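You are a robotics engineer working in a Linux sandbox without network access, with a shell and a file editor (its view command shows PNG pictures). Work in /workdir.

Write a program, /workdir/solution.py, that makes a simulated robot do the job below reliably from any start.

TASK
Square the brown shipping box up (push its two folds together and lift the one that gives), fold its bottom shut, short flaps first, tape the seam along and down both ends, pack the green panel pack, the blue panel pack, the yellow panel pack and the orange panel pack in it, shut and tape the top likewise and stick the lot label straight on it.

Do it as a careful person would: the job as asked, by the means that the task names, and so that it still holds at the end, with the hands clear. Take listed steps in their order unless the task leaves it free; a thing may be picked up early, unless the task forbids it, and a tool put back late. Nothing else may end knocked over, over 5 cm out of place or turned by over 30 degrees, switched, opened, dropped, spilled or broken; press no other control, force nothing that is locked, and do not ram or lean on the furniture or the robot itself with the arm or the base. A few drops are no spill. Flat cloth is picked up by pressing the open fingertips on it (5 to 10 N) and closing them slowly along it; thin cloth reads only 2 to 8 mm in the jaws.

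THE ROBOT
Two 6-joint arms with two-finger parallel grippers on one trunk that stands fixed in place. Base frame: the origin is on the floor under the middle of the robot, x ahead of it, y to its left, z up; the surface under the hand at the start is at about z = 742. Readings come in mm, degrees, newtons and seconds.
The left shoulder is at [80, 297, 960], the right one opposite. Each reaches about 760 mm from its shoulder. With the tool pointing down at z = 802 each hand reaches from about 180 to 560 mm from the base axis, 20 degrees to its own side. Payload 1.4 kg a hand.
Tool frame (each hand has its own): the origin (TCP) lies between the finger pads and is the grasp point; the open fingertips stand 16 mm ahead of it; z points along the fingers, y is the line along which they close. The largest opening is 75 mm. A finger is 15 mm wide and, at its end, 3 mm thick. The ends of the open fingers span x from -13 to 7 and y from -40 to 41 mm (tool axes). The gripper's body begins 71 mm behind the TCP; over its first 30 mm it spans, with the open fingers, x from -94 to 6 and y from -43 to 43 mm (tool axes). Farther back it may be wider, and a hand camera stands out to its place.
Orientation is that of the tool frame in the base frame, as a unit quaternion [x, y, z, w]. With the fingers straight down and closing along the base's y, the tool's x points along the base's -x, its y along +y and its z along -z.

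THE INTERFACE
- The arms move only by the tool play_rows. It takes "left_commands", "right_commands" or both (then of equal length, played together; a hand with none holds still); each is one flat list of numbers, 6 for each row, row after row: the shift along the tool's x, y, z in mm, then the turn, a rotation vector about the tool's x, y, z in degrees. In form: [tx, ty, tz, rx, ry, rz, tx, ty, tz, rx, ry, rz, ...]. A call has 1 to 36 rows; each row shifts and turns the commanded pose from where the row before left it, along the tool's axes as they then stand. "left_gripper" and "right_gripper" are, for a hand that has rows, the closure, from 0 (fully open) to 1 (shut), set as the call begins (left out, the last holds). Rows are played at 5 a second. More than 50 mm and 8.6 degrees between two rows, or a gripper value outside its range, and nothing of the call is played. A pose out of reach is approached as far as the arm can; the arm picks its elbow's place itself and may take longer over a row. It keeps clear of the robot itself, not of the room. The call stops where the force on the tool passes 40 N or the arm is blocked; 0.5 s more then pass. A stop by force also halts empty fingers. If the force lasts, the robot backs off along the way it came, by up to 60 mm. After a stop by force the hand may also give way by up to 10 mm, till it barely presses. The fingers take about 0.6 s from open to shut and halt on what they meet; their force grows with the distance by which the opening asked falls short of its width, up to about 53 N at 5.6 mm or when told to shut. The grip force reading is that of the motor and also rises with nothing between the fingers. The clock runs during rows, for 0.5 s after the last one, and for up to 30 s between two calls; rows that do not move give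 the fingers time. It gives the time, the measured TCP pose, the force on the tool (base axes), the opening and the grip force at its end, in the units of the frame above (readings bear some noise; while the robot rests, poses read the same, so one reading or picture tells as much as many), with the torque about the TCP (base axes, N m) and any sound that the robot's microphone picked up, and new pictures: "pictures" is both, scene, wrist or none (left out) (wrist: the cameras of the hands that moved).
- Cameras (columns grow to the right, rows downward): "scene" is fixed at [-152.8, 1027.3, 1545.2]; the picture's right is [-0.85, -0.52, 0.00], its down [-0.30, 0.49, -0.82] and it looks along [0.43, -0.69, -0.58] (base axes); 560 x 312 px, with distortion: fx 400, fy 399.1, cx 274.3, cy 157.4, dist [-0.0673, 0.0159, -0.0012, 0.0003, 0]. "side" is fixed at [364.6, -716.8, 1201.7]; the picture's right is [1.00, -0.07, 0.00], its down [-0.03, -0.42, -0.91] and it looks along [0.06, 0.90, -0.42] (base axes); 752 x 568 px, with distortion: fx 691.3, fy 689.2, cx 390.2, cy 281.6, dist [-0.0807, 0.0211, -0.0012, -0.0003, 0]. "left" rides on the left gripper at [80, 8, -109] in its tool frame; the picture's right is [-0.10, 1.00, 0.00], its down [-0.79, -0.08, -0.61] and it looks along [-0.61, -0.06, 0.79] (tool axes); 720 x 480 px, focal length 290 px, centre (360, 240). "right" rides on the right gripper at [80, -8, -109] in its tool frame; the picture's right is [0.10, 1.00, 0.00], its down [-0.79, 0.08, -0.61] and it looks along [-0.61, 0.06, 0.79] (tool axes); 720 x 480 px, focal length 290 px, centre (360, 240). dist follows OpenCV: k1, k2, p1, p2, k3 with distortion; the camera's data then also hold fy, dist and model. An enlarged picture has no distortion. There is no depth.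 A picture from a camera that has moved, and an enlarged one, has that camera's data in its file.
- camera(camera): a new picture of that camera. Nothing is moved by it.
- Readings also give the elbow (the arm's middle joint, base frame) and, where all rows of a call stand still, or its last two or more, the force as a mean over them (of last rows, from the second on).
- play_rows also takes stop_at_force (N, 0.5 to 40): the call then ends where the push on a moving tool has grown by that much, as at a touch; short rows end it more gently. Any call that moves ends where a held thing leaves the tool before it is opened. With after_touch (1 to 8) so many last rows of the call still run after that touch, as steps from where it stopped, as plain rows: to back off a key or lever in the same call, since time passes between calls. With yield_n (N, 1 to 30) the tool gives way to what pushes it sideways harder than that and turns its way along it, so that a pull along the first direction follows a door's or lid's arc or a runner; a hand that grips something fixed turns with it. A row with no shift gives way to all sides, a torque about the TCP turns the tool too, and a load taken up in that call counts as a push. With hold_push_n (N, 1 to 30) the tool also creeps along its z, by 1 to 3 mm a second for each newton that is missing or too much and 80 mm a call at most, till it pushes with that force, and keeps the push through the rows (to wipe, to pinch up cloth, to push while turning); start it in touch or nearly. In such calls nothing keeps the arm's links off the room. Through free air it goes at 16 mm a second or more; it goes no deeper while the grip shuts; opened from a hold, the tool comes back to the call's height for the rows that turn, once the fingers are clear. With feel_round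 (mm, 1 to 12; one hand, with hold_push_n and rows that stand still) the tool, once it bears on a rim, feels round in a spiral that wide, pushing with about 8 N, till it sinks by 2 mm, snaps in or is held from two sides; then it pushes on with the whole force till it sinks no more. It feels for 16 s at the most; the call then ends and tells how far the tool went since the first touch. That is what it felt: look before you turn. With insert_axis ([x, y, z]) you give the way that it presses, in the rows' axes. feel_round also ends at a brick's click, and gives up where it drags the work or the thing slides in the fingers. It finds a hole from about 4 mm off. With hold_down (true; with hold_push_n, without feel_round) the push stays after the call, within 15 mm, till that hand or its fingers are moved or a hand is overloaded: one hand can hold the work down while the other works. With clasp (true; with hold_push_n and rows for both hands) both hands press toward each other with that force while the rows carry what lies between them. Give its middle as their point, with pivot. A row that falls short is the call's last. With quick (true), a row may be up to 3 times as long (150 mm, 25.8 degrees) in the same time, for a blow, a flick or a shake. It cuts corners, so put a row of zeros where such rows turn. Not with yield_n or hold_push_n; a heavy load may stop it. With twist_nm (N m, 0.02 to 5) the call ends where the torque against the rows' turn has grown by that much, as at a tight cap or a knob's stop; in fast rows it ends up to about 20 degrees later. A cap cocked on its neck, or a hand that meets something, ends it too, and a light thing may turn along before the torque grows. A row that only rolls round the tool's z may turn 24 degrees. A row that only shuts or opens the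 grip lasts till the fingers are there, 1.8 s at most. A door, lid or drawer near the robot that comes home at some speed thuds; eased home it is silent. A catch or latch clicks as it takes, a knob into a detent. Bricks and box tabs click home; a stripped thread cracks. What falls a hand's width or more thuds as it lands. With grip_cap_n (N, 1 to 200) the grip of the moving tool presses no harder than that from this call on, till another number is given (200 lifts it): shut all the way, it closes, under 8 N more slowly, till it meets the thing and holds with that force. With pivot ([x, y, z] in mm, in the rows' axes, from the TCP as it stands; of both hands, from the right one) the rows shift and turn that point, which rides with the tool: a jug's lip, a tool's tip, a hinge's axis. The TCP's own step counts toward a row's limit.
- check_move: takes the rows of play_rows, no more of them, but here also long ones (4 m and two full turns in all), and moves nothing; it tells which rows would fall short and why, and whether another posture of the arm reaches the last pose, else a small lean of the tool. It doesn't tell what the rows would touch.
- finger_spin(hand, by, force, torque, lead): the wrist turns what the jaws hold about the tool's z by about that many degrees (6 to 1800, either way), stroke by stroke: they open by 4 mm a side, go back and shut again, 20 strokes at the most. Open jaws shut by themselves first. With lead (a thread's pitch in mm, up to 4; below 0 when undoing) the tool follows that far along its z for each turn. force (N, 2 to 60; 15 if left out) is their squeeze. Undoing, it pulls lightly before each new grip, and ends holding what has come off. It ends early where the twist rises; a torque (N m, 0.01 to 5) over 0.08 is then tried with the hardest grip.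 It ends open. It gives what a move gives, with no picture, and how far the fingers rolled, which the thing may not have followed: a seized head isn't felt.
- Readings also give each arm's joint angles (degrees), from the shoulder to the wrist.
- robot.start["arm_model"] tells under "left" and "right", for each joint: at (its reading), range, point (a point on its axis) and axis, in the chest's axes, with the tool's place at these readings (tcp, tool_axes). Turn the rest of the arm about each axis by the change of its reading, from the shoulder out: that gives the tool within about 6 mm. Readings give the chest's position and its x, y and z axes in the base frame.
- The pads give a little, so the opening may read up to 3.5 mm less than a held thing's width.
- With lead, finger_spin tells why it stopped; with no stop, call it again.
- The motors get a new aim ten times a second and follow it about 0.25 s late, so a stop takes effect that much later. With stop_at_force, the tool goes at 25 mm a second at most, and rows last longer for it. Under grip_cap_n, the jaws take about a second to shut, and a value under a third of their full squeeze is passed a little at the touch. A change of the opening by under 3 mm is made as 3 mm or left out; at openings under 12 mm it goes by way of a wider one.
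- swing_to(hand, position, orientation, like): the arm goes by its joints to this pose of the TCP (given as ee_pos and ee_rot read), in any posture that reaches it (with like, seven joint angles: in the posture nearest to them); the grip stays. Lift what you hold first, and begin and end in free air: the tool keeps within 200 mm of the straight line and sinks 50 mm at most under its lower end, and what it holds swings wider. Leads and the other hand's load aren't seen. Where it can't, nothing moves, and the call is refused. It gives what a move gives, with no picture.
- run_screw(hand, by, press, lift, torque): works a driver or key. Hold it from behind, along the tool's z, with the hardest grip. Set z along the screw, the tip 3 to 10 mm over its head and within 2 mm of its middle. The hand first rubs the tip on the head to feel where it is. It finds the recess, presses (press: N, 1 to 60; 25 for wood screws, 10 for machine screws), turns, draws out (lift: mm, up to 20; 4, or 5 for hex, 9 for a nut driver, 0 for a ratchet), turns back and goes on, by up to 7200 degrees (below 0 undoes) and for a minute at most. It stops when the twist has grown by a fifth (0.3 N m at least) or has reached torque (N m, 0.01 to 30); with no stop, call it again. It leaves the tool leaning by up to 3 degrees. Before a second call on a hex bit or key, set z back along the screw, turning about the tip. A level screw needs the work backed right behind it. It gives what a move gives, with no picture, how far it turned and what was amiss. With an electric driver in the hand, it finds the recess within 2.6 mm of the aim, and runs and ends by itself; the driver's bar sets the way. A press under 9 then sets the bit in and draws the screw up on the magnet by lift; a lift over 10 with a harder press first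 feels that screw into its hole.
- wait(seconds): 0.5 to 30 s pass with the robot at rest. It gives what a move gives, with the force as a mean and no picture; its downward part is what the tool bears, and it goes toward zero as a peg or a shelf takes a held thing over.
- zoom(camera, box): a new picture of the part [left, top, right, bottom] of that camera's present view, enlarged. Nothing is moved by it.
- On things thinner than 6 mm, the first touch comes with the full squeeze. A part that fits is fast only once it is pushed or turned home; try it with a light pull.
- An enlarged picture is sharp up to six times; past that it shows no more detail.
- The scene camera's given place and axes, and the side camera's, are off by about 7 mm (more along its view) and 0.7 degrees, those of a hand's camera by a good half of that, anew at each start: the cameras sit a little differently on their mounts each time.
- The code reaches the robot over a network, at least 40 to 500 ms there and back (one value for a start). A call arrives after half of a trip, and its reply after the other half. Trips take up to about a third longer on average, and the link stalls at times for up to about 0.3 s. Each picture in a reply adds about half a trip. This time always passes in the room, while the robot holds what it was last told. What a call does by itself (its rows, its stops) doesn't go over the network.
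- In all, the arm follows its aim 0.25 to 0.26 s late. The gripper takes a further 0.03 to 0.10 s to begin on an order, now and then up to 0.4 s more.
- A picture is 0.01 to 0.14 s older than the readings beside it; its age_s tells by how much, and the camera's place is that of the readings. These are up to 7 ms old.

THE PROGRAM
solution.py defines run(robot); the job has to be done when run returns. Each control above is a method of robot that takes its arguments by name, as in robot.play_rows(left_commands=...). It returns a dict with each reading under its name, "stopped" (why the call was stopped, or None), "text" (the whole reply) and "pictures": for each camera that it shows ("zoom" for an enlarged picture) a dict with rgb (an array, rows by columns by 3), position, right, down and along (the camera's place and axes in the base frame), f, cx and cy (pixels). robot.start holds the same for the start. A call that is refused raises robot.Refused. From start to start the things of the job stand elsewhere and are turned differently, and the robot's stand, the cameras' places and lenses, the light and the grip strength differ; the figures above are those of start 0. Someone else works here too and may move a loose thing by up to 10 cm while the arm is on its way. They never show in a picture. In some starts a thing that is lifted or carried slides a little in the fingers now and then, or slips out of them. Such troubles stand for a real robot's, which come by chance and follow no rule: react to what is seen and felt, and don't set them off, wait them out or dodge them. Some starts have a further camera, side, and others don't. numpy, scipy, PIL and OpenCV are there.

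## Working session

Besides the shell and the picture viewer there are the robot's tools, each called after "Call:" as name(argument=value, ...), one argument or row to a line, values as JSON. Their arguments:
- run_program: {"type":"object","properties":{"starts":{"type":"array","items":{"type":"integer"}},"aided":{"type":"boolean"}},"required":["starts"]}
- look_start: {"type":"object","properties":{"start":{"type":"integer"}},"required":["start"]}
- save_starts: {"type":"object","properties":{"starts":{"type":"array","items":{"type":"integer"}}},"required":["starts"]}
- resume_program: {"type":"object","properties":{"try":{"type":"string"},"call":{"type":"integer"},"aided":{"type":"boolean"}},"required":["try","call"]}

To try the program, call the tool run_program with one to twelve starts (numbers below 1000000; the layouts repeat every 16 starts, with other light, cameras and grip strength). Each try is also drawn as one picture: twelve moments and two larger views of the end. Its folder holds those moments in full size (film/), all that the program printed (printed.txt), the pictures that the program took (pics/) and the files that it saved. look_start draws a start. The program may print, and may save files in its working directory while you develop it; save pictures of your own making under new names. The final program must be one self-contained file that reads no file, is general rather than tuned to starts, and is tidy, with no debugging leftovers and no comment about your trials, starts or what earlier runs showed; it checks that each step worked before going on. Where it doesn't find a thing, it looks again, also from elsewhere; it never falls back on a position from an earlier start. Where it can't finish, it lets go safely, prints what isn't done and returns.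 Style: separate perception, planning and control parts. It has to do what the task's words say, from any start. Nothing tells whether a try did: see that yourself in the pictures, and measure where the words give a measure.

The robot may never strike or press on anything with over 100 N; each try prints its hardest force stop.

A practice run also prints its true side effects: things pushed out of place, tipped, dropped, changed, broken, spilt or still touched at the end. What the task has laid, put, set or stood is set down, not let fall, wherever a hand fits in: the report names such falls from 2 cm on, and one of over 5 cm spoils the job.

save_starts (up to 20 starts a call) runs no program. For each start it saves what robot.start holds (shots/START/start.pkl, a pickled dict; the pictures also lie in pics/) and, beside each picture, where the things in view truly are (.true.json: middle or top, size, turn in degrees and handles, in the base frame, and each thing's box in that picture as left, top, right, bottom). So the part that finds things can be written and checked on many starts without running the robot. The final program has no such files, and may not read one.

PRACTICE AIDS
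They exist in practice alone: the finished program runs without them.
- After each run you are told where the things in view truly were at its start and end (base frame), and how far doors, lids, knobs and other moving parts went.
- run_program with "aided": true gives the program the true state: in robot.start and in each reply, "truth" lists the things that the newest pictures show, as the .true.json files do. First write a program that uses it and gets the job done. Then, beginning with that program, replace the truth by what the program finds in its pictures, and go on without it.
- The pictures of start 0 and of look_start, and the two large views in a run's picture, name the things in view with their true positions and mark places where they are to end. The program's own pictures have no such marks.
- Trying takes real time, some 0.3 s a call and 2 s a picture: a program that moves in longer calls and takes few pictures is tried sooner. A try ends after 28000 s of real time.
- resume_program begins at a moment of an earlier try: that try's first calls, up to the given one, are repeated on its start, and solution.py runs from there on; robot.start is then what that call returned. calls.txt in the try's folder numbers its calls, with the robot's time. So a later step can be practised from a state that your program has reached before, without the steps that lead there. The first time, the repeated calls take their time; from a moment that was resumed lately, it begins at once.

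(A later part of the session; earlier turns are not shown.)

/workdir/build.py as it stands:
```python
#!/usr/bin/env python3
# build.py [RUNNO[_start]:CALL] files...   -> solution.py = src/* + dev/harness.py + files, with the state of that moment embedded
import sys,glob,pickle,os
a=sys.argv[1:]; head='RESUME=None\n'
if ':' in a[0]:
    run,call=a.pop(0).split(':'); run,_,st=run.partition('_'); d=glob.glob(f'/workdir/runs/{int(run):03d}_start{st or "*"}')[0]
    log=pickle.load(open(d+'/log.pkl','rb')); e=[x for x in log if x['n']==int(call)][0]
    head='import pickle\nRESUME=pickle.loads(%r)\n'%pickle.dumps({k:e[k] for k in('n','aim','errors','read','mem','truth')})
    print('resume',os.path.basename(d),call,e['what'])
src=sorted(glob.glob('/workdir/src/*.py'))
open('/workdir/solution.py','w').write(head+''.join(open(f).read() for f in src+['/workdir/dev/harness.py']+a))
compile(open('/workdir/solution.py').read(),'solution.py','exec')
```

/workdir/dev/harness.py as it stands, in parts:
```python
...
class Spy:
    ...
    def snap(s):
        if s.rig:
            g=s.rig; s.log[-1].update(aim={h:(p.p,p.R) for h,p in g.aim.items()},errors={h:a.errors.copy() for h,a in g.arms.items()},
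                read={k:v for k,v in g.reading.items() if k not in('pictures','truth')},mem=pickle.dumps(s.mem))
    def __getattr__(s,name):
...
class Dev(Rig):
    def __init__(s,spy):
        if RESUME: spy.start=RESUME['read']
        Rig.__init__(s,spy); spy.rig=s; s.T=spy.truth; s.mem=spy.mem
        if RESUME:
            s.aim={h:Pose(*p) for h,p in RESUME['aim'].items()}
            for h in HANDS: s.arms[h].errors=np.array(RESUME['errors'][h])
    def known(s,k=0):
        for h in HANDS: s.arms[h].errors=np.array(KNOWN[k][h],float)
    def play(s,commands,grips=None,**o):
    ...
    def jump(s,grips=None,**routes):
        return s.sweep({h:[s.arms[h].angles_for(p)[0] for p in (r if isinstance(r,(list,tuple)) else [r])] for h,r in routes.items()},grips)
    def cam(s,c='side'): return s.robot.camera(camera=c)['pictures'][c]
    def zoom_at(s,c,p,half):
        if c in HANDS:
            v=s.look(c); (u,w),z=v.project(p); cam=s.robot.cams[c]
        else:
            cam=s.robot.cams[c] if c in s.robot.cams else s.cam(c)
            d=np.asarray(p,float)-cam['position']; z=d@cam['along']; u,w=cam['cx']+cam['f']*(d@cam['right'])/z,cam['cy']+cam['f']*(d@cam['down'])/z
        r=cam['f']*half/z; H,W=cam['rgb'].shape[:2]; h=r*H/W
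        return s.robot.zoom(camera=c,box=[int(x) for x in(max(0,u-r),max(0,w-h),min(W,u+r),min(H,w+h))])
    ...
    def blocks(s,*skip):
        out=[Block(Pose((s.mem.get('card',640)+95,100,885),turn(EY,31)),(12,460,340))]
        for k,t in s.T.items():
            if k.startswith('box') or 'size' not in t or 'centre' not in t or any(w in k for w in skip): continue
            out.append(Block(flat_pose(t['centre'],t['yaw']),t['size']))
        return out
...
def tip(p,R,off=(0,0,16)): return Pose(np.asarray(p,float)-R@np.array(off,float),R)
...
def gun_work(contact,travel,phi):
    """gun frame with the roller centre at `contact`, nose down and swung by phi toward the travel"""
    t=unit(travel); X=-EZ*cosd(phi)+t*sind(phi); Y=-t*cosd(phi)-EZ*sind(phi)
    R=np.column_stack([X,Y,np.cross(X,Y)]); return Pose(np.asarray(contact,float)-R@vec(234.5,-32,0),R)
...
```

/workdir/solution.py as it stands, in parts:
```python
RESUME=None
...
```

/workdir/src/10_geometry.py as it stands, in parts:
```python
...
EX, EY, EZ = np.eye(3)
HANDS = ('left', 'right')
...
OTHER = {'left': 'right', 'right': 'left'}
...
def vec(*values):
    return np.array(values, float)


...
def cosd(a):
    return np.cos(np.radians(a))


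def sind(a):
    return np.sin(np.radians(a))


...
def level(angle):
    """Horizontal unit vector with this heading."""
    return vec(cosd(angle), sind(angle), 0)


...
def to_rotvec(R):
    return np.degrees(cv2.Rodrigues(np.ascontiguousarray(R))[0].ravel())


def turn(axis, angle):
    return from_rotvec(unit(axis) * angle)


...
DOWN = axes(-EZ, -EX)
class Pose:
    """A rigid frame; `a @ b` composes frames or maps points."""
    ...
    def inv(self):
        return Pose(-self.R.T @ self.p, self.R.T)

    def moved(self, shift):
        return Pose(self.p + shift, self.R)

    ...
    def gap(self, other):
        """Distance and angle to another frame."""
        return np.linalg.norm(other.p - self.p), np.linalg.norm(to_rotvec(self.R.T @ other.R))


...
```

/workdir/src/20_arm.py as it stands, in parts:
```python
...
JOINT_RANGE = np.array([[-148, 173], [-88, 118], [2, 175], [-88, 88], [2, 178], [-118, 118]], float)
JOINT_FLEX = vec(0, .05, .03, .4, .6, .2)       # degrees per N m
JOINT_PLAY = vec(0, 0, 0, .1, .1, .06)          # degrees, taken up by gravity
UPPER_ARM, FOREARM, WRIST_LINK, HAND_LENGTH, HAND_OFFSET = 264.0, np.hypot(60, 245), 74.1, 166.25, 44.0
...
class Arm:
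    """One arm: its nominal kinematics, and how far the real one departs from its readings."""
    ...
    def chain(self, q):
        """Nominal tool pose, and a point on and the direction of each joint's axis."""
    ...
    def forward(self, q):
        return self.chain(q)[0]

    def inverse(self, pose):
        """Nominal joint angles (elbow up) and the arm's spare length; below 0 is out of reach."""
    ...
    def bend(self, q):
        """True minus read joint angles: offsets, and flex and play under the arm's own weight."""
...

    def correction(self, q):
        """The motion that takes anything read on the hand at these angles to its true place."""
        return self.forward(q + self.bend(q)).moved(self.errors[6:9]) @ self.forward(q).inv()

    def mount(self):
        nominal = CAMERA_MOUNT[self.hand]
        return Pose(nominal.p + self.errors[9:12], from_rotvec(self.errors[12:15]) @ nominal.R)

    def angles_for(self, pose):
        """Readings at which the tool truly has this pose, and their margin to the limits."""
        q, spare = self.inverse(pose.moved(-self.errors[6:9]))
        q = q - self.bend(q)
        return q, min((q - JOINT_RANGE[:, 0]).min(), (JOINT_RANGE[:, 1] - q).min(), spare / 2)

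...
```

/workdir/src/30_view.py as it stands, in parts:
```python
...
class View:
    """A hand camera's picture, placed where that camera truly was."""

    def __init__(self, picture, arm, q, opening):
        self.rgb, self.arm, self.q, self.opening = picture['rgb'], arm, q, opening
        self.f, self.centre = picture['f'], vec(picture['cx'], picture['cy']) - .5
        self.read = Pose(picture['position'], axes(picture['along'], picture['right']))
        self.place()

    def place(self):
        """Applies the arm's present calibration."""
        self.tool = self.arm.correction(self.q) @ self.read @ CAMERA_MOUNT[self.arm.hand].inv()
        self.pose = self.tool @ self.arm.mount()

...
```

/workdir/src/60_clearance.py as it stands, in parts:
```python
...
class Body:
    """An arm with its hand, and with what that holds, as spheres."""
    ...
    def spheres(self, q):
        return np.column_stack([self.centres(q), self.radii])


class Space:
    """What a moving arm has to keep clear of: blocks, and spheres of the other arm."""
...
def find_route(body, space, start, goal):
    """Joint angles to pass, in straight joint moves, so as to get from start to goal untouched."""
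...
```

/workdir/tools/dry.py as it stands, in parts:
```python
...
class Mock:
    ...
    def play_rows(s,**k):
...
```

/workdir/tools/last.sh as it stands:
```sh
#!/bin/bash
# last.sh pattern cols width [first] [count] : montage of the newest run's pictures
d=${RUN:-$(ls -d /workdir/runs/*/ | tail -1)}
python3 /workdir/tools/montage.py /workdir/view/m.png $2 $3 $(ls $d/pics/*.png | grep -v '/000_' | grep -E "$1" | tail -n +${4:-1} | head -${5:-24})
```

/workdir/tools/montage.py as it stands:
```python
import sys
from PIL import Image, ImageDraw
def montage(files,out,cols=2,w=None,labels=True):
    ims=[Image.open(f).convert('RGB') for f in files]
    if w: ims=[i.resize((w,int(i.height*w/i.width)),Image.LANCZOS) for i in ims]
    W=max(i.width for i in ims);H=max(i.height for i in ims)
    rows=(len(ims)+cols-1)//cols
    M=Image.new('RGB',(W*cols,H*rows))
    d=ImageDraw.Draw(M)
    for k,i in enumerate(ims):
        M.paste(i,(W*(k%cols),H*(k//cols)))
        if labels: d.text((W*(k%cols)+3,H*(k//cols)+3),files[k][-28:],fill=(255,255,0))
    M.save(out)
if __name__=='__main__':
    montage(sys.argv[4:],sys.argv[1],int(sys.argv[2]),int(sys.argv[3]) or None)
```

View /workdir/view/m.png

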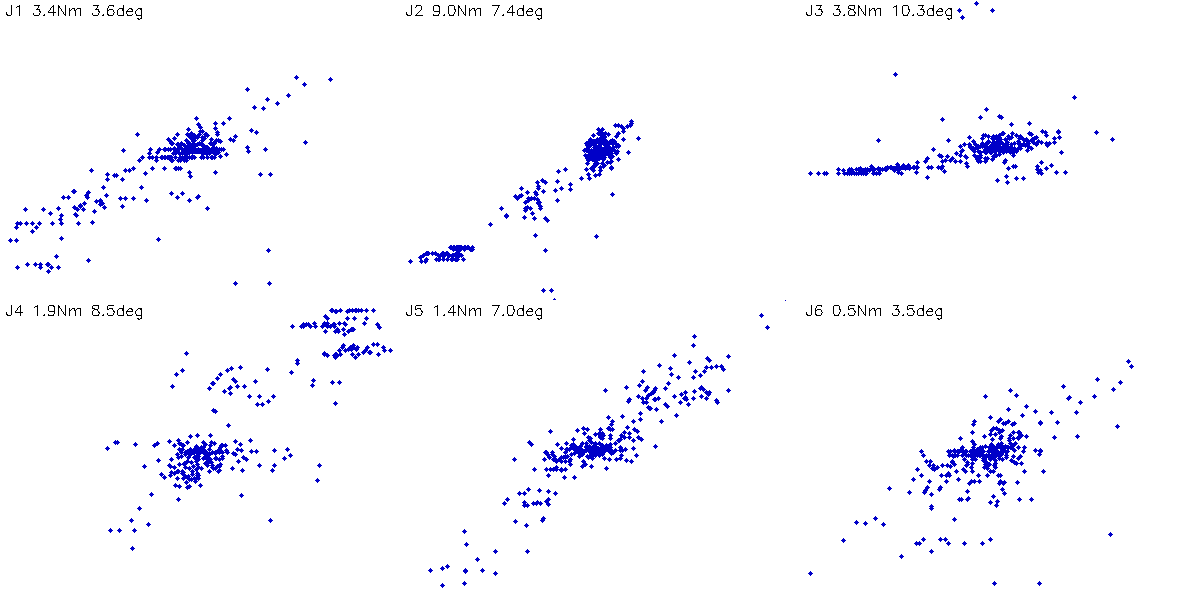

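```bash
cd /workdir && python3 - <<'E'
s=open('src/20_arm.py').read()
s=s.replace('''JOINT_PLAY =''','''JOINT_GIVE = vec(.716, .716, .716, 5.73, 5.73, 5.73)       # degrees per N m by which a motor trails its command
JOINT_PLAY =''')
a=s.index('    def correction(self, q):')
b=s.index('    def mount(self):')
s=s[:a]+'''    def torques(self, q, forces):
        """Joint torques from outside forces, each given as (point in the tool frame, force)."""
        tool, points, directions = self.chain(q)
        return sum(((np.cross(tool @ at - points, force) * directions).sum(1) / 1000 for at, force in forces), np.zeros(6))

    def correction(self, q, torques=0):
        """The motion that takes anything read on the hand at these angles to its true place."""
        return self.forward(q + self.bend(q) + JOINT_FLEX * torques).moved(self.errors[6:9]) @ self.forward(q).inv()

'''+s[b:]
a=s.index('    def angles_for(self, pose):')
s=s[:a]+'''    def angles_for(self, pose, forces=()):
        """The angles to ask for so that the tool truly has this pose under these forces, and their margin to the limits."""
        true, spare = self.inverse(pose.moved(-self.errors[6:9]))
        q = true - self.bend(true)
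        if forces:
            q = q - (JOINT_FLEX + JOINT_GIVE) * self.torques(true, forces)
        return q, min((q - JOINT_RANGE[:, 0]).min(), (JOINT_RANGE[:, 1] - q).min(), spare / 2)

    def pose_at(self, q, forces=()):
        """Where the tool truly comes to rest when these angles are asked for."""
        true = q
        for _ in range(3):
            true = q + self.bend(true) + (JOINT_FLEX + JOINT_GIVE) * self.torques(true, forces)
        return self.forward(true).moved(self.errors[6:9])

'''
open('src/20_arm.py','w').write(s+'\n')

s=open('src/30_view.py').read()
s=s.replace("def __init__(self, picture, arm, q, opening):\n        self.rgb, self.arm, self.q, self.opening = picture['rgb'], arm, q, opening","def __init__(self, picture, arm, q, opening, torques=0):\n        self.rgb, self.arm, self.q, self.opening, self.torques = picture['rgb'], arm, q, opening, torques")
s=s.replace("self.arm.correction(self.q) @","self.arm.correction(self.q, self.torques) @")
open('src/30_view.py','w').write(s)
E
cat > src/70_control.py <<'E'
# ======================================================================================
# Control: moving the hands
# ======================================================================================

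ROWS_PER_CALL = 36
FINGERTIP = vec(0, 0, 16)


class Step:
    """A true tool pose, with the force that a point of the tool is to exert there."""

    def __init__(self, pose, push=(0, 0, 0), at=FINGERTIP):
        self.pose, self.push, self.at = pose, np.array(push, float), np.array(at, float)

    def blend(self, other, part):
        at = other.at if not self.push.any() else self.at if not other.push.any() else self.at + (other.at - self.at) * part
        return Step(self.pose.blend(other.pose, part), self.push + (other.push - self.push) * part, at)


class Load:
    """What a hand holds: its weight, and its centre and bulk (spheres) in the tool frame."""

    def __init__(self, weight, centre, spheres):
        self.weight, self.centre, self.spheres = weight, np.array(centre, float), spheres


class Rig:
    """Moves the hands by their true poses and keeps the latest readings."""

    def __init__(self, robot):
        self.robot, self.reading = robot, robot.start
        self.arms = {hand: Arm(hand) for hand in HANDS}
        self.aim = {hand: self.read_pose(hand) for hand in HANDS}
        self.last = dict.fromkeys(HANDS)
        self.loads = dict.fromkeys(HANDS)

    def read_pose(self, hand):
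        return Pose(self.reading[hand + '_ee_pos'], Rotation.from_quat(self.reading[hand + '_ee_rot']).as_matrix())

    def angles(self, hand):
        return np.array(self.reading[hand + '_joint angles'])[[0, 1, 3, 4, 5, 6]]

    def asked(self, hand):
        return self.arms[hand].inverse(self.aim[hand])[0]

    def opening(self, hand):
        return self.reading[hand + '_width']

    def force(self, hand):
        return np.array(self.reading.get(hand + '_mean force') or self.reading[hand + '_force'])

    def torques(self, hand):
        """Outside torques on the joints, from how far the motors trail their command."""
        return np.clip((self.angles(hand) - self.asked(hand)) / JOINT_GIVE, -3, 3)

    def tool(self, hand):
        """Where the tool truly is."""
        return self.arms[hand].correction(self.angles(hand), self.torques(hand)) @ self.read_pose(hand)

    def weight(self, hand):
        load = self.loads[hand]
        return [(load.centre, -EZ * load.weight)] if load else []

    def target(self, hand):
        """The true pose that the present command stands for."""
        return self.last[hand].pose if self.last[hand] else self.arms[hand].pose_at(self.asked(hand), self.weight(hand))

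    def angles_for(self, hand, step):
        step = step if isinstance(step, Step) else Step(step)
        return self.arms[hand].angles_for(step.pose, self.weight(hand) + [(step.at, -step.push)] * bool(step.push.any()))

    def view(self, hand, picture):
        return View(picture, self.arms[hand], self.angles(hand), self.opening(hand), self.torques(hand))

    def look(self, hand):
        return self.view(hand, self.robot.camera(camera=hand)['pictures'][hand])

    def play(self, commands, grips=None, **options):
        """Plays commanded poses, one a row; returns False where the robot stopped short."""
        count = max(map(len, commands.values()))
        commands = {hand: poses + poses[-1:] * (count - len(poses)) for hand, poses in commands.items()}
        for first in range(0, count, ROWS_PER_CALL):
            parts = {hand: [self.aim[hand]] + poses[first:first + ROWS_PER_CALL] for hand, poses in commands.items()}
            arguments = {hand + '_gripper': float(grip) for hand, grip in (grips or {}).items() if grip is not None}
            for hand, poses in parts.items():
                steps = [a.inv() @ b for a, b in zip(poses, poses[1:])]
                arguments[hand + '_commands'] = [float(x) for step in steps for x in (*step.p, *to_rotvec(step.R))]
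            self.reading = self.robot.play_rows(**arguments, **options)
            if self.reading['stopped']:
                self.aim.update({hand: self.aim_after_stop(hand, poses) for hand, poses in parts.items()})
                self.last.update(dict.fromkeys(parts))
                return False
            self.aim.update({hand: poses[-1] for hand, poses in parts.items()})
        return True

    def aim_after_stop(self, hand, poses):
        """A stop leaves the command on the rows' line, as far along as the tool got."""
        named = re.search(r'row (\d+)', self.reading['stopped'])
        last = min(int(named.group(1)), len(poses) - 1) if named else len(poses) - 1
        first = max(last - 3, 0) if named else 0
        line = [poses[i].blend(poses[i + 1], part) for i in range(first, last) for part in np.linspace(0, 1, 11)]
        now = self.read_pose(hand)
        return min(line[::-1] or poses[:1], key=lambda pose: np.hypot(*(pose.gap(now) * vec(1, 3))))

    def follow(self, paths, grips=None, step=30, spin=6, rest=0, **options):
        """Leads the hands through their waypoints together, `step` mm and `spin` degrees a row at most."""
        at = {hand: self.last[hand] or Step(self.target(hand)) for hand in paths}
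        drift = {hand: self.asked(hand) - self.angles_for(hand, at[hand])[0] for hand in paths}
        commands = {hand: [] for hand in paths}
        for i in range(max(map(len, paths.values()))):
            to = {hand: path[min(i, len(path) - 1)] for hand, path in paths.items()}
            to = {hand: goal if isinstance(goal, Step) else Step(goal) for hand, goal in to.items()}
            count = 1
            for hand in paths:
                now, then = (commands[hand] or [self.aim[hand]])[-1], self.arms[hand].forward(self.angles_for(hand, to[hand])[0])
                count = max(count, int(np.ceil(np.max(now.gap(then) / vec(step, spin)))))
            for hand in paths:
                for part in np.arange(1, count + 1) / count:
                    q = self.angles_for(hand, at[hand].blend(to[hand], part))[0] + drift[hand] * (1 - part) * (i == 0)
                    commands[hand].append(self.arms[hand].forward(q))
            at = to
        self.last.update(at)
        return self.play({hand: poses + poses[-1:] * rest for hand, poses in commands.items()}, grips, **options)

    def move(self, hand, *waypoints, grip=None, **options):
        return self.follow({hand: waypoints}, {hand: grip}, **options)

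    def shift(self, hand, by, **options):
        return self.move(hand, self.target(hand).moved(by), **options)

    def grip(self, hand, closure, rows=3, **options):
        return self.play({hand: [self.aim[hand]] * rows}, {hand: closure}, **options)

    def sweep(self, routes, grips=None, pace=1.0, **options):
        """Leads the arms by their joints through lists of joint angles."""
        commands = {}
        for hand, route in routes.items():
            arm = self.arms[hand]
            commands[hand], at, self.last[hand] = [], self.asked(hand), None
            for q in route:
                probe = [arm.forward(at + (q - at) * part) for part in np.linspace(0, 1, 21)]
                count = int(np.ceil(max(1, 20 * np.max([a.gap(b) / vec(42, 8) / pace for a, b in zip(probe, probe[1:])]))))
                commands[hand] += [arm.forward(at + (q - at) * (k + 1) / count) for k in range(count)]
                commands[hand] += commands[hand][-1:] * (q is not route[-1])
                at = q
        return self.play(commands, grips, **options)

    def body(self, hand, opening=None):
        return Body(self.arms[hand], self.opening(hand) if opening is None else opening, self.loads[hand] and self.loads[hand].spheres)

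    def space(self, hand, blocks):
        """What this hand has to keep clear of: the blocks and the other arm."""
        other = OTHER[hand]
        return Space(blocks, self.body(other).spheres(self.angles(other)))

    def travel(self, hand, pose, blocks, grip=None, pace=1.0):
        """Takes a hand through free air to a pose."""
        arm = self.arms[hand]
        opening = max(self.opening(hand), 0 if grip is None else 75 * (1 - grip))
        start = arm.angles_for(self.target(hand))[0]
        route = find_route(self.body(hand, opening), self.space(hand, blocks), start, arm.angles_for(pose)[0])
        return self.sweep({hand: [q - JOINT_GIVE * arm.torques(q, self.weight(hand)) for q in route[:-1]]
                           + [self.angles_for(hand, pose)[0]]}, {hand: grip}, pace)

    def settle(self, goals, tolerance=1.0, tries=3):
        """Nudges resting hands until they are truly at their goals."""
        for _ in range(tries):
            off = {hand: goal for hand, goal in goals.items() if np.max(self.tool(hand).gap(goal) / vec(1, .7)) > tolerance}
            if not off:
                break
            nudged = {}
            for hand, goal in off.items():
                tool, target = self.tool(hand), self.target(hand)
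                nudged[hand] = [Pose(target.p + goal.p - tool.p, goal.R @ tool.R.T @ target.R)]
            self.follow(nudged)


E
python3 - <<'E'
s=open('/workdir/dev/harness.py').read()
s=s.replace("mem=pickle.dumps(s.mem))","mem=pickle.dumps(s.mem),\n                extra=({h:l and (l.pose.p,l.pose.R,l.push,l.at) for h,l in g.last.items()},{h:l and (l.weight,l.centre,l.spheres) for h,l in g.loads.items()}))")
s=s.replace("            for h in HANDS: s.arms[h].errors=np.array(RESUME['errors'][h])","""            for h in HANDS: s.arms[h].errors=np.array(RESUME['errors'][h])
            if RESUME.get('extra'):
                s.last={h:l and Step(Pose(*l[:2]),*l[2:]) for h,l in RESUME['extra'][0].items()}; s.loads={h:l and Load(*l) for h,l in RESUME['extra'][1].items()}""")
s=s.replace("[s.arms[h].angles_for(p)[0] for p in (r if","[s.angles_for(h,p)[0] for p in (r if")
s+='''def gun_load(held):
    sp=np.array([(x,0,0,18) for x in(-35,-5,25,55)]+[(131+30*cosd(a),26+30*sind(a),z,24) for a in range(0,360,60) for z in(-8,8)]+[(x,y,z,16) for x,y in((200,-10),(232,-28)) for z in(-16,0,16)],float)
    sp[:,:3]=held.inv()@sp[:,:3]
    return Load(4.4,held.inv()@(102,15,-2),sp)
'''
open('/workdir/dev/harness.py','w').write(s)
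s=open('/workdir/build.py').read()
s=s.replace("{k:e[k] for k in('n','aim','errors','read','mem','truth')}","{k:e.get(k) for k in('n','aim','errors','read','mem','truth','extra')}")
open('/workdir/build.py','w').write(s)
E
cat > dev/e12.py <<'E'
def main(g):
    held=Pose((45,-1,0),turn(EZ,180)@DOWN); g.loads['right']=gun_load(held); t=level(120)
    roller=held.inv()@vec(234.5,-32,0)
    P=lambda s,z: vec(440,-50,z)+t*s
    W=lambda s,z,phi,push=(0,0,0): Step(gun_work(P(s,z),t,phi)@held,push,roller)
    def rep(tag,s=None):
        T=g.tool('right'); G=T@held.inv(); r=T@roller-P(0,0)
        print(f'[{g.robot.n}]',tag,'roller s,lat,z',vec(r@t,r@np.cross(EZ,t),r[2]),'phi',round(np.degrees(np.arcsin(G.R[:,0]@t)),1),'roll',round(np.degrees(np.arcsin(G.R[2,2])),1),'F',g.force('right'),'w',g.opening('right'),g.T['box']['centre'],[(k,v) for k,v in g.T.items() if 'tape' in k and 'gun' not in k])
        if s is not None: g.zoom_at('side',P(s,770),110)
    g.move('right',W(0,820,10),rest=2); rep('free')
    g.travel('left',tip((400,190,790),turn(EZ,-20)@DOWN),g.blocks('gun'),grip=1); g.move('left',Step(tip((400,190,752),turn(EZ,-20)@DOWN),-EZ*15),step=8)
    g.move('right',W(0,780,10),W(0,767,10),step=8,rest=2); rep('near')
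    g.move('right',W(0,767,10,-EZ*4),step=8,rest=3); rep('press',0)
    g.move('right',W(50,767,10,-EZ*4),step=8,rest=2); rep('50',20)
    g.move('right',W(120,767,10,-EZ*4),step=8,rest=2); rep('120',60)
    g.move('right',W(130,767,10),W(150,795,10),step=8,rest=2); rep('air',80)
    g.move('right',W(150,795,-20),step=8,rest=2); rep('air-20',80)
    g.move('right',W(150,795,-45),step=8,rest=2); rep('air-45',80)
    g.move('right',W(170,810,-55),step=8,rest=2); rep('air-55',80)
    print(g.reading['text'][:600])
E
./build.py 25:36 dev/e12.py; tools/dry.py 128 | cut -c1-200
```

```text
resume 025_start0 36 zoom
[37] free roller s,lat,z [ -4.8 -34.6 869. ] phi 8.7 roll -9.2 F [-1.1  0.3 -3.8] w 21.8 [430.0, 105.0, 744.0] []
[40] near roller s,lat,z [ -5.  -35.7 813.3] phi 8.7 roll -9.0 F [-1.1  0.3 -3.8] w 21.8 [430.0, 105.0, 744.0] []
[41] press roller s,lat,z [ -7.1  -5.  770.8] phi 8.2 roll -1.2 F [-1.1  0.3 -3.8] w 21.8 [430.0, 105.0, 744.0] []
[43] 50 roller s,lat,z [ 43.7  -3.5 769.2] phi 8.4 roll -0.8 F [-1.1  0.3 -3.8] w 21.8 [430.0, 105.0, 744.0] []
[45] 120 roller s,lat,z [113.8  -1.3 766.8] phi 8.4 roll -0.3 F [-1.1  0.3 -3.8] w 21.8 [430.0, 105.0, 744.0] []
[47] air roller s,lat,z [162.5 -32.2 846.5] phi 13.3 roll -8.4 F [-1.1  0.3 -3.8] w 21.8 [430.0, 105.0, 744.0] []
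[49] air-20 roller s,lat,z [163.1 -22.3 829.5] phi -16.7 roll -5.6 F [-1.1  0.3 -3.8] w 21.8 [430.0, 105.0, 744.0] []
[51] air-45 roller s,lat,z [157.9 -12.7 820.1] phi -42.8 roll -3.7 F [-1.1  0.3 -3.8] w 21.8 [430.0, 105.0, 744.0] []
[53] air-55 roller s,lat,z [175.9  -9.1 834. ] phi -53.2 roll -3.1 F [-1.1  0.3 -3.8] w 21.8 [430.0, 105.0, 744.0] []

dry time 78
```

```bash
cd /workdir && sed -i 's/vec(440,-50,z)/vec(470,-110,z)/; s/(400,190,/(470,195,/g' dev/e12.py && ./build.py 25:36 dev/e12.py; tools/dry.py 128 | grep -E 'UNR|EXC|dry'
```

```text
resume 025_start0 36 zoom
dry time 79
```

Call:
resume_program(
  try="025_start0",
  call=36,
  aided=true,
)

```text
start 0: the program ran to its end; ended at 81 s after 19 calls; force stops 0; side effects: lot carton left is still touched; lot gun is still touched; picture: runs/026_start0/film.png
truly, at the start (base frame, mm): brown shipping box middle [430.0, 105.0, 744.0], turned -94.0 degrees; green panel pack middle [298.0, 418.0, 760.0], turned -43.0 degrees; brown shipping box inside top [385.0, 108.0, 820.0], turned -94.0 degrees; blue panel pack middle [335.0, 299.0, 760.0], turned 27.0 degrees; yellow panel pack middle [322.0, -218.0, 761.0], turned -16.0 degrees; orange panel pack middle [494.0, -202.0, 760.0], turned 10.0 degrees; lot label middle [397.0, 425.0, 815.0], turned -84.0 degrees; brown shipping box back bottom flap middle [330.0, -38.0, 753.0], turned to 0.0 degrees (shut 90.0, open 0.0); brown shipping box right bottom flap middle [331.0, -73.0, 746.0], turned to -0.0 degrees (shut 90.0, open 0.0); brown shipping box back wall middle [418.0, -45.0, 753.0], turned to 178.0 degrees (shut 90.0, open 0.0); brown shipping box right wall middle [415.0, -80.0, 746.0], turned to 2.0 degrees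 (shut 90.0, open 0.0); brown shipping box front bottom flap middle [341.0, 112.0, 744.0], turned to 0.0 degrees (shut 90.0, open 0.0); brown shipping box left bottom flap middle [348.0, 147.0, 750.0], turned to 0.0 degrees (shut 90.0, open 0.0); brown shipping box left wall middle [433.0, 140.0, 750.0], turned to 2.0 degrees (shut 90.0, open 0.0); brown shipping box back top flap middle [507.0, -52.0, 753.0], turned to 0.0 degrees (shut 90.0, open 0.0); label feeder middle [434.0, 429.0, 777.0], turned -84.0 degrees
truly, at the end (base frame, mm): brown shipping box middle [430.0, 105.0, 744.0], turned -95.0 degrees; green panel pack middle [298.0, 418.0, 760.0], turned -43.0 degrees; brown shipping box inside top [386.0, 108.0, 821.0], turned -95.0 degrees; blue panel pack middle [335.0, 299.0, 760.0], turned 27.0 degrees; yellow panel pack middle [322.0, -218.0, 761.0], turned -16.0 degrees; orange panel pack middle [494.0, -202.0, 760.0], turned 10.0 degrees; lot label middle [397.0, 425.0, 815.0], turned -84.0 degrees; brown shipping box left wall middle [433.0, 140.0, 750.0], turned to 2.0 degrees (shut 90.0, open 0.0); red tape gun middle [340.0, 115.0, 936.0], turned -59.0 degrees; brown shipping box left top flap middle [517.0, 133.0, 750.0], turned to 0.0 degrees (shut 90.0, open 0.0); brown shipping box front top flap middle [519.0, 98.0, 744.0], turned to 0.0 degrees (shut 90.0, open 0.0); brown shipping box left bottom flap middle [348.0, 147.0, 750.0], turned to 0.0 degrees (shut 90.0, open 0.0); brown shipping box front bottom flap middle [341.0, 112.0, 744.0], turned to -0.0 degrees (shut 90.0, open 0.0); label feeder middle [434.0, 429.0, 777.0], turned -84.0 degrees; brown shipping box back wall middle [418.0, -45.0, 753.0], turned to 178.0 degrees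 (shut 90.0, open 0.0); brown shipping box back top flap middle [507.0, -52.0, 753.0], turned to 0.4 degrees (shut 90.0, open 0.0)
truly, parts that move: brown shipping box back bottom flap turns from 90 (shut) to 0 (open) degrees: 0 at the start, 0 to 0 on the way, 0 at the end; brown shipping box right bottom flap turns from 90 (shut) to 0 (open) degrees: -0 at the start, -0 to -0 on the way, -0 at the end; brown shipping box back wall turns from 90 (shut) to 0 (open) degrees: 178 at the start, 178 to 178 on the way, 178 at the end; brown shipping box right wall turns from 90 (shut) to 0 (open) degrees: 2 at the start, 2 to 2 on the way, 2 at the end; brown shipping box front bottom flap turns from 90 (shut) to 0 (open) degrees: 0 at the start, 0 to 0 on the way, -0 at the end; brown shipping box left bottom flap turns from 90 (shut) to 0 (open) degrees: 0 at the start, 0 to 0 on the way, 0 at the end; brown shipping box left wall turns from 90 (shut) to 0 (open) degrees: 2 at the start, 2 to 2 on the way, 2 at the end; brown shipping box back top flap turns from 90 (shut) to 0 (open) degrees: 0 at the start, 0 to 0.4 on the way, 0.4 at the end
[37] free roller s,lat,z [ -1.4  -0.4 820.6] phi 9.7 roll -0.2 F [-1.8 -0.2 -3.7] w 21.8 [430.0, 105.0, 744.0] []
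[40] near roller s,lat,z [ -2.9  -4.2 768.3] phi 9.5 roll -0.7 F [-0.1  0.1 -3.2] w 21.8 [430.0, 105.0, 744.0] []
[41] press roller s,lat,z [ -1.1   3.4 761. ] phi 9.9 roll 1.0 F [ 0.1 -0.2 -0.7] w 21.8 [430.0, 105.0, 744.0] []
[44] 50 roller s,lat,z [ 46.1   1.8 761.3] phi 9.6 roll 0.7 F [ 1.6 -0.5 -1.3] w 21.8 [430.0, 105.0, 744.0] []
[46] 120 roller s,lat,z [114.9   1.6 760.8] phi 9.4 roll 0.7 F [ 0.9 -0.3 -0.3] w 21.8 [430.0, 105.0, 744.0] []
[48] air roller s,lat,z [149.1  -0.3 792.6] phi 9.8 roll -0.2 F [ 0.6 -0.2 -5.7] w 21.8 [430.0, 105.0, 744.0] []
[50] air-20 roller s,lat,z [150.2  -1.3 794.9] phi -19.7 roll -0.4 F [-0.5 -1.8 -3.5] w 21.8 [430.0, 105.0, 744.0] []
[52] air-45 roller s,lat,z [149.6  -0.6 794.9] phi -44.7 roll -0.2 F [-0.1 -1.5 -3.3] w 21.8 [430.0, 105.0, 744.0] []
[54] air-55 roller s,lat,z [171.3  -0.1 809.8] phi -53.9 roll -0.4 F [-0.2 -2.4 -3.4] w 21.8 [430.0, 105.0, 744.0] []
time: 80.6
left_ee_pos: [464.3, 203.1, 766.7]
left_ee_rot: [0.135, 0.989, -0.006, -0.052]
left_force: [-0.7, -0.2, 15.1]
left_mean force: [-0.14, 0.55, 14.4]
left_moment: [0.0, -0.12, -0.02]
left_width: 0.0
left_grasp_force: 36.8
left_joint angles: [13.2, 59.9, 0.0, 64.9, 61.0, 88.7, -2.4]
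left_elbow: [302.0, 243.1, 1092.0]
right_ee_pos: [307.3, 157.0, 961.4]
right_ee_rot: [-0.441, 0.527, -0.111, 0.718]
right_force: [0.3, -1.0, -3.3]
right_mean force: [-0.25, -2.37, -3.38]
right_moment: [0.25, 0.18, 0.07]
right_width: 21.8
right_grasp_force: 52.8
right_joint angles: [77.7, 36.4, 0.0, 118.7, -6
```

```bash
cd /workdir && tools/last.sh zoom 4 480 2 8
```

```text
(no output)
```

View /workdir/view/m.png

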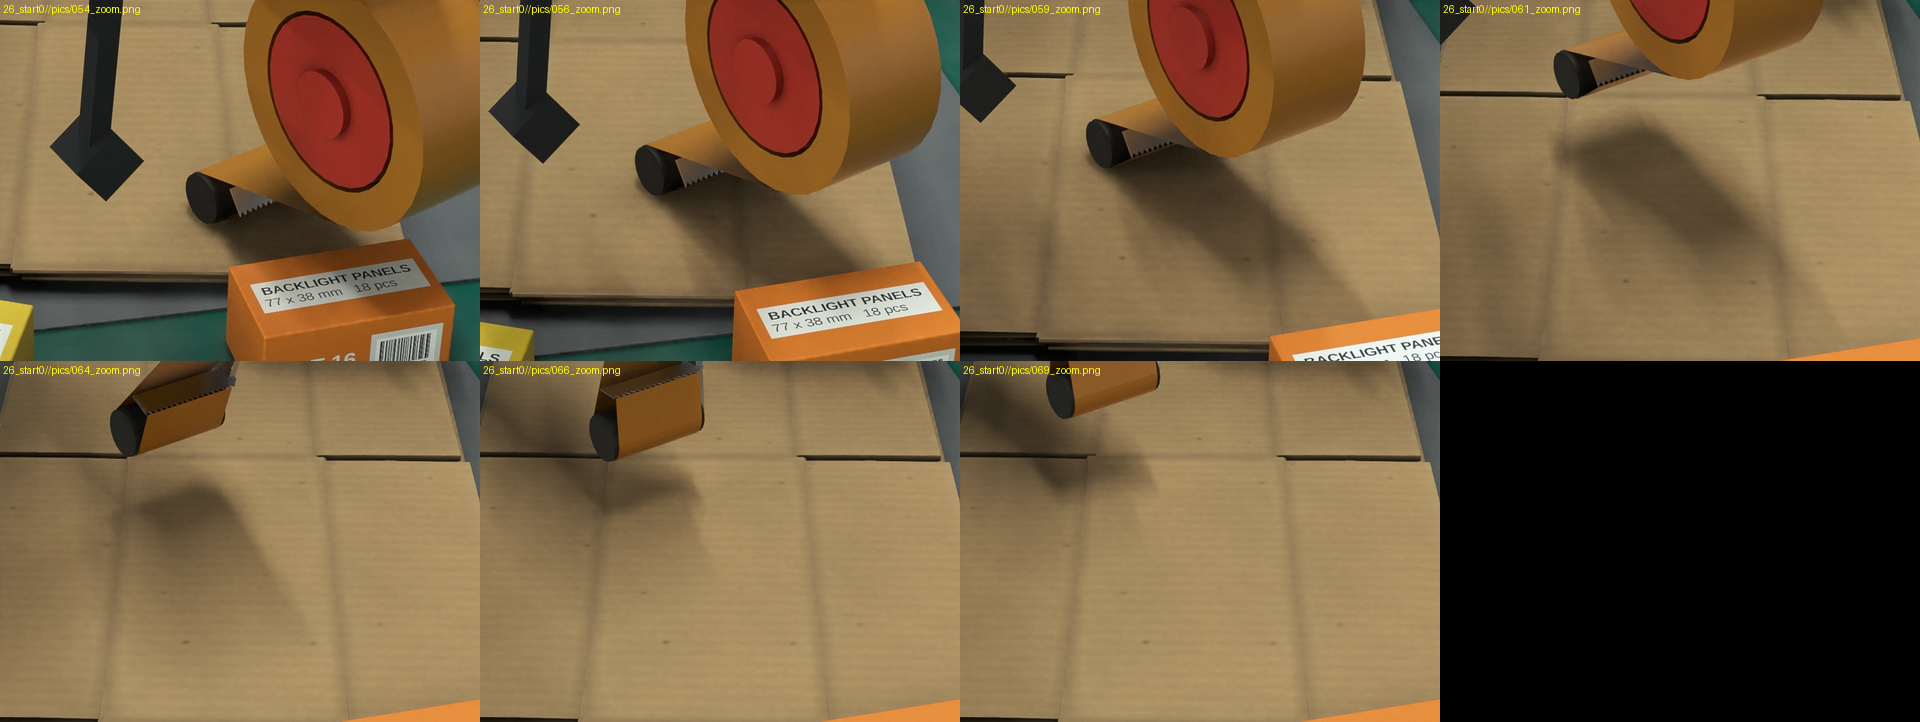

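```bash
cd /workdir && cat > dev/e13.py <<'E'
def main(g):
    held=Pose((45,-1,0),turn(EZ,180)@DOWN); t=level(120)
    roller=held.inv()@vec(234.5,-32,0)
    P=lambda s,z: vec(455,-110,z)+t*s
    W=lambda s,z,phi,push=(0,0,0): Step(gun_work(P(s,z),t,phi)@held,push,roller)
    def rep(tag,s=None):
        T=g.tool('right'); G=T@held.inv(); r=T@roller-P(0,0)
        print(f'[{g.robot.n}]',tag,'roller s,lat,z',vec(r@t,r@np.cross(EZ,t),r[2]),'phi',round(np.degrees(np.arcsin(G.R[:,0]@t)),1),'roll',round(np.degrees(np.arcsin(G.R[2,2])),1),'F',g.force('right'),'w',g.opening('right'),g.T['red tape gun']['handles'][0]-G.p,[(k,v) for k,v in g.T.items() if 'tape' in k and 'gun' not in k])
        if s is not None: g.zoom_at('side',P(s,765),60)
    for F,phi in ((9,10),(9,-20),(16,0)):
        g.move('right',W(0,790,phi),W(0,763,phi),step=12)
        g.move('right',W(0,763,phi,-EZ*F),step=8,rest=6); rep(f'press {F} {phi}')
        g.move('right',W(60,763,phi,-EZ*F),step=6,rest=2); rep('60',35)
        g.move('right',W(60,763,phi),W(70,790,phi),step=8,rest=2); rep('air',40)
E
./build.py 26:40 dev/e13.py; tools/dry.py 128 | grep -E 'UNR|EXC|dry'
```

```text
resume 026_start0 40 play_rows
dry time 104
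```

Call:
resume_program(
  try="026_start0",
  call=40,
  aided=true,
)

```text
start 0: the program ran to its end; ended at 106 s after 19 calls; force stops 0; side effects: lot carton left is still touched; lot gun is still touched; picture: runs/027_start0/film.png
truly, at the start (base frame, mm): brown shipping box middle [430.0, 105.0, 744.0], turned -94.0 degrees; green panel pack middle [298.0, 418.0, 760.0], turned -43.0 degrees; brown shipping box inside top [385.0, 108.0, 820.0], turned -94.0 degrees; blue panel pack middle [335.0, 299.0, 760.0], turned 27.0 degrees; yellow panel pack middle [322.0, -218.0, 761.0], turned -16.0 degrees; orange panel pack middle [494.0, -202.0, 760.0], turned 10.0 degrees; lot label middle [397.0, 425.0, 815.0], turned -84.0 degrees; brown shipping box back bottom flap middle [330.0, -38.0, 753.0], turned to 0.0 degrees (shut 90.0, open 0.0); brown shipping box right bottom flap middle [331.0, -73.0, 746.0], turned to -0.0 degrees (shut 90.0, open 0.0); brown shipping box back wall middle [418.0, -45.0, 753.0], turned to 178.0 degrees (shut 90.0, open 0.0); brown shipping box right wall middle [415.0, -80.0, 746.0], turned to 2.0 degrees (shut 90.0, open 0.0); brown shipping box front bottom flap middle [341.0, 112.0, 744.0], turned to 0.0 degrees (shut 90.0, open 0.0); brown shipping box left bottom flap middle [348.0, 147.0, 750.0], turned to 0.0 degrees (shut 90.0, open 0.0); brown shipping box left wall middle [433.0, 140.0, 750.0], turned to 2.0 degrees (shut 90.0, open 0.0); brown shipping box back top flap middle [507.0, -52.0, 753.0], turned to 0.0 degrees (shut 90.0, open 0.0); label feeder middle [434.0, 429.0, 777.0], turned -84.0 degrees
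truly, at the end (base frame, mm): brown shipping box middle [430.0, 105.0, 744.0], turned -95.0 degrees; green panel pack middle [298.0, 418.0, 760.0], turned -43.0 degrees; brown shipping box inside top [386.0, 109.0, 821.0], turned -95.0 degrees; blue panel pack middle [335.0, 299.0, 760.0], turned 27.0 degrees; yellow panel pack middle [322.0, -218.0, 761.0], turned -16.0 degrees; orange panel pack middle [494.0, -202.0, 760.0], turned 10.0 degrees; lot label middle [397.0, 425.0, 815.0], turned -84.0 degrees; brown shipping box left wall middle [433.0, 140.0, 750.0], turned to 2.0 degrees (shut 90.0, open 0.0); red tape gun middle [445.0, -90.0, 936.0], turned 70.0 degrees; brown shipping box left top flap middle [518.0, 133.0, 750.0], turned to 0.0 degrees (shut 90.0, open 0.0); brown shipping box front top flap middle [519.0, 98.0, 744.0], turned to 0.0 degrees (shut 90.0, open 0.0); brown shipping box left bottom flap middle [348.0, 147.0, 750.0], turned to 0.0 degrees (shut 90.0, open 0.0); brown shipping box front bottom flap middle [342.0, 112.0, 744.0], turned to -0.0 degrees (shut 90.0, open 0.0); label feeder middle [434.0, 429.0, 777.0], turned -84.0 degrees; brown shipping box back wall middle [418.0, -45.0, 753.0], turned to 178.0 degrees (shut 90.0, open 0.0); brown shipping box right wall middle [415.0, -80.0, 746.0], turned to 2.0 degrees (shut 90.0, open 0.0)
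truly, parts that move: brown shipping box back bottom flap turns from 90 (shut) to 0 (open) degrees: 0 at the start, 0 to 0 on the way, 0 at the end; brown shipping box right bottom flap turns from 90 (shut) to 0 (open) degrees: -0 at the start, -0 to -0 on the way, -0 at the end; brown shipping box back wall turns from 90 (shut) to 0 (open) degrees: 178 at the start, 178 to 178 on the way, 178 at the end; brown shipping box right wall turns from 90 (shut) to 0 (open) degrees: 2 at the start, 2 to 2 on the way, 2 at the end; brown shipping box front bottom flap turns from 90 (shut) to 0 (open) degrees: 0 at the start, 0 to 0 on the way, -0 at the end; brown shipping box left bottom flap turns from 90 (shut) to 0 (open) degrees: 0 at the start, 0 to 0 on the way, 0 at the end; brown shipping box left wall turns from 90 (shut) to 0 (open) degrees: 2 at the start, 2 to 2 on the way, 2 at the end; brown shipping box back top flap turns from 90 (shut) to 0 (open) degrees: 0 at the start, 0 to 0 on the way, 0 at the end
[42] press 9 10 roller s,lat,z [ -3.2  -0.3 761.6] phi 9.7 roll 0.0 F [ 0.2 -0.4  4.9] w 21.8 [-0.1  2.1  4.6] []
[43] 60 roller s,lat,z [ 50.   -3.3 761.8] phi 8.8 roll -0.2 F [ 1.2 -0.7  4.3] w 21.8 [0.7 0.4 4.4] []
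[46] air roller s,lat,z [ 69.5   0.9 787.8] phi 9.9 roll -0.2 F [ 0.2 -0.3 -4.9] w 21.8 [-0.1  0.8  6.8] []
[49] press 9 -20 roller s,lat,z [  1.2  -1.9 763.6] phi -19.3 roll -0.5 F [-0.3  0.1  5.9] w 21.8 [-0.6  3.1  4.5] []
[50] 60 roller s,lat,z [ 50.5   1.5 763.4] phi -21.2 roll -0.2 F [-0.4 -1.8  6.3] w 21.8 [-0.1  1.5  4.4] []
[52] air roller s,lat,z [ 67.6  -0.5 787.1] phi -20.2 roll -0.3 F [ 0.2 -0.3 -5.3] w 21.8 [-1.   1.6  5.8] []
[55] press 16 0 roller s,lat,z [ -0.7   0.5 761.4] phi 0.2 roll 0.2 F [ 0.8 -0.1 10.9] w 21.8 [0.  1.8 5.2] []
[56] 60 roller s,lat,z [ 41.6  -1.7 761.8] phi -2.3 roll -0.1 F [ 0.5 -0.9 12.6] w 21.8 [1.1 0.1 5.6] []
[58] air roller s,lat,z [ 68.6   0.2 788.8] phi -0.0 roll -0.1 F [-0.2  0.1 -5.3] w 21.8 [-0.1  1.5  6.7] []
```

```bash
cd /workdir && tools/last.sh zoom 3 600 2 8
```

```text
(no output)
```

View /workdir/view/m.png

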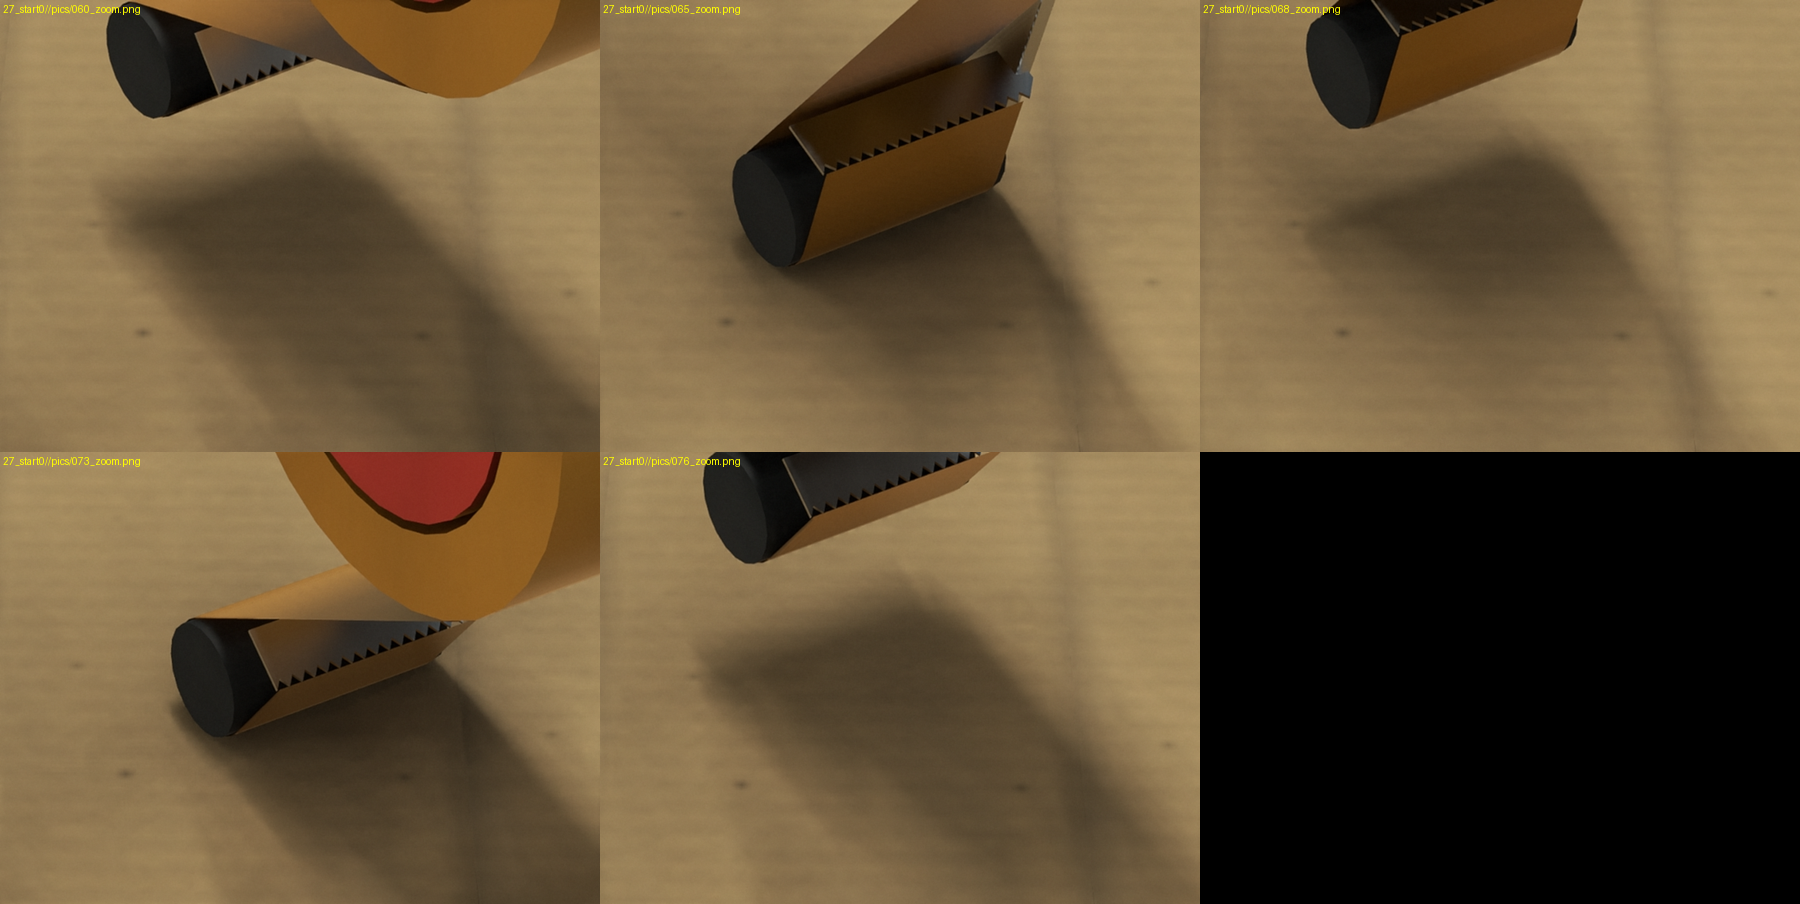

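```bash
cd /workdir && cat > dev/e13.py <<'E'
def main(g):
    held=Pose((45,-1,0),turn(EZ,180)@DOWN); t=level(120)
    roller=held.inv()@vec(234.5,-32,0); o=[vec(455,-110,0)]
    P=lambda s,z: o[0]+EZ*z+t*s
    W=lambda s,z,phi,push=(0,0,0): Step(gun_work(P(s,z),t,phi)@held,push,roller)
    def rep(tag,s=None):
        T=g.tool('right'); G=T@held.inv(); r=T@roller-P(0,0)
        print(f'[{g.robot.n}]',tag,'roller s,lat,z',vec(r@t,r@np.cross(EZ,t),r[2]),'phi',round(np.degrees(np.arcsin(G.R[:,0]@t)),1),'F',g.force('right'))
        if s is not None: g.zoom_at('side',P(s,765),70)
    g.shift('left',EZ*60); g.jump(left=Pose((300,450,960),DOWN))
    for F,phi,at in ((7,40,(440,-100)),(7,50,(440,-100)),(7,10,(450,110)),(7,10,(350,-60))):
        o[0]=vec(*at,0)
        g.move('right',W(0,800,phi),W(0,763,phi),step=14)
        g.move('right',W(0,763,phi,-EZ*F),step=8,rest=6); rep(f'press {F} {phi}')
        g.move('right',W(45,763,phi,-EZ*F),step=6,rest=2); rep('60',25)
        g.move('right',W(45,763,phi),W(55,790,phi),step=8,rest=2); rep('air',30)
E
./build.py 26:40 dev/e13.py; tools/dry.py 128 | grep -E 'UNR|EXC|dry'
```

```text
resume 026_start0 40 play_rows
  UNREACH right 8 9 [ 503.9 -227.   934.8] [ -7.1  35.6 142.2 -98.3  51.7  43.9] -10.3
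  UNREACH right 0 11 [ 503.5 -227.6  927.9] [ -7.1  36.  142.3 -97.4  51.7  42.5] -9.4
  UNREACH right 7 10 [ 477.6 -190.7  897.9] [  0.1  36.  149.  -97.5  58.9  36.7] -9.5
  UNREACH right 5 12 [ 481.4 -187.1  937.9] [   0.1   34.2  148.1 -103.2   58.9   43.9] -15.2
  UNREACH right 8 9 [ 513.  -244.5  904.4] [ -10.5   45.1  136.7 -101.7   48.2   54.3] -13.7
  UNREACH right 0 10 [ 512.6 -245.1  897.2] [ -10.5   45.5  136.9 -101.    48.2   52.2] -13.0
  UNREACH right 7 10 [ 487.8 -207.9  873.7] [  -4.    45.9  143.9 -103.3   54.7   46. ] -15.3
  UNREACH right 4 11 [ 490.4 -204.7  907.2] [  -4.    44.2  143.2 -107.7   54.7   54.3] -19.7
  UNREACH right 0 24 [ 484.6 -183.7  941.8] [   0.1   34.6  146.6 -101.9   58.8   52.3] -13.9
  UNREACH right 19 20 [ 374.5 -111.1 1003.7] [ 28.1  -0.4 169.6 -91.4  86.8  12.5] -3.4
  UNREACH right 0 15 [ 374.1 -111.5  996.4] [ 28.1  -0.2 169.8 -90.3  86.8  12.2] -2.3
  UNREACH right 8 15 [ 351.4  -70.7 1003.4] [ 41.2   0.4 168.7 -91.3  99.9  12.5] -3.3
dry time 116
```

```bash
cd /workdir && sed -i 's/t=level(120)/t=level(150)/; s/(7,40,(440,-100)),(7,50,(440,-100)),(7,10,(450,110)),(7,10,(350,-60))/(7,40,(450,10)),(7,50,(450,10)),(7,0,(455,120)),(7,0,(535,-10))/' dev/e13.py && ./build.py 26:40 dev/e13.py; tools/dry.py 128 | grep -E 'UNR|EXC|dry'
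```

```text
resume 026_start0 40 play_rows
dry time 115
```

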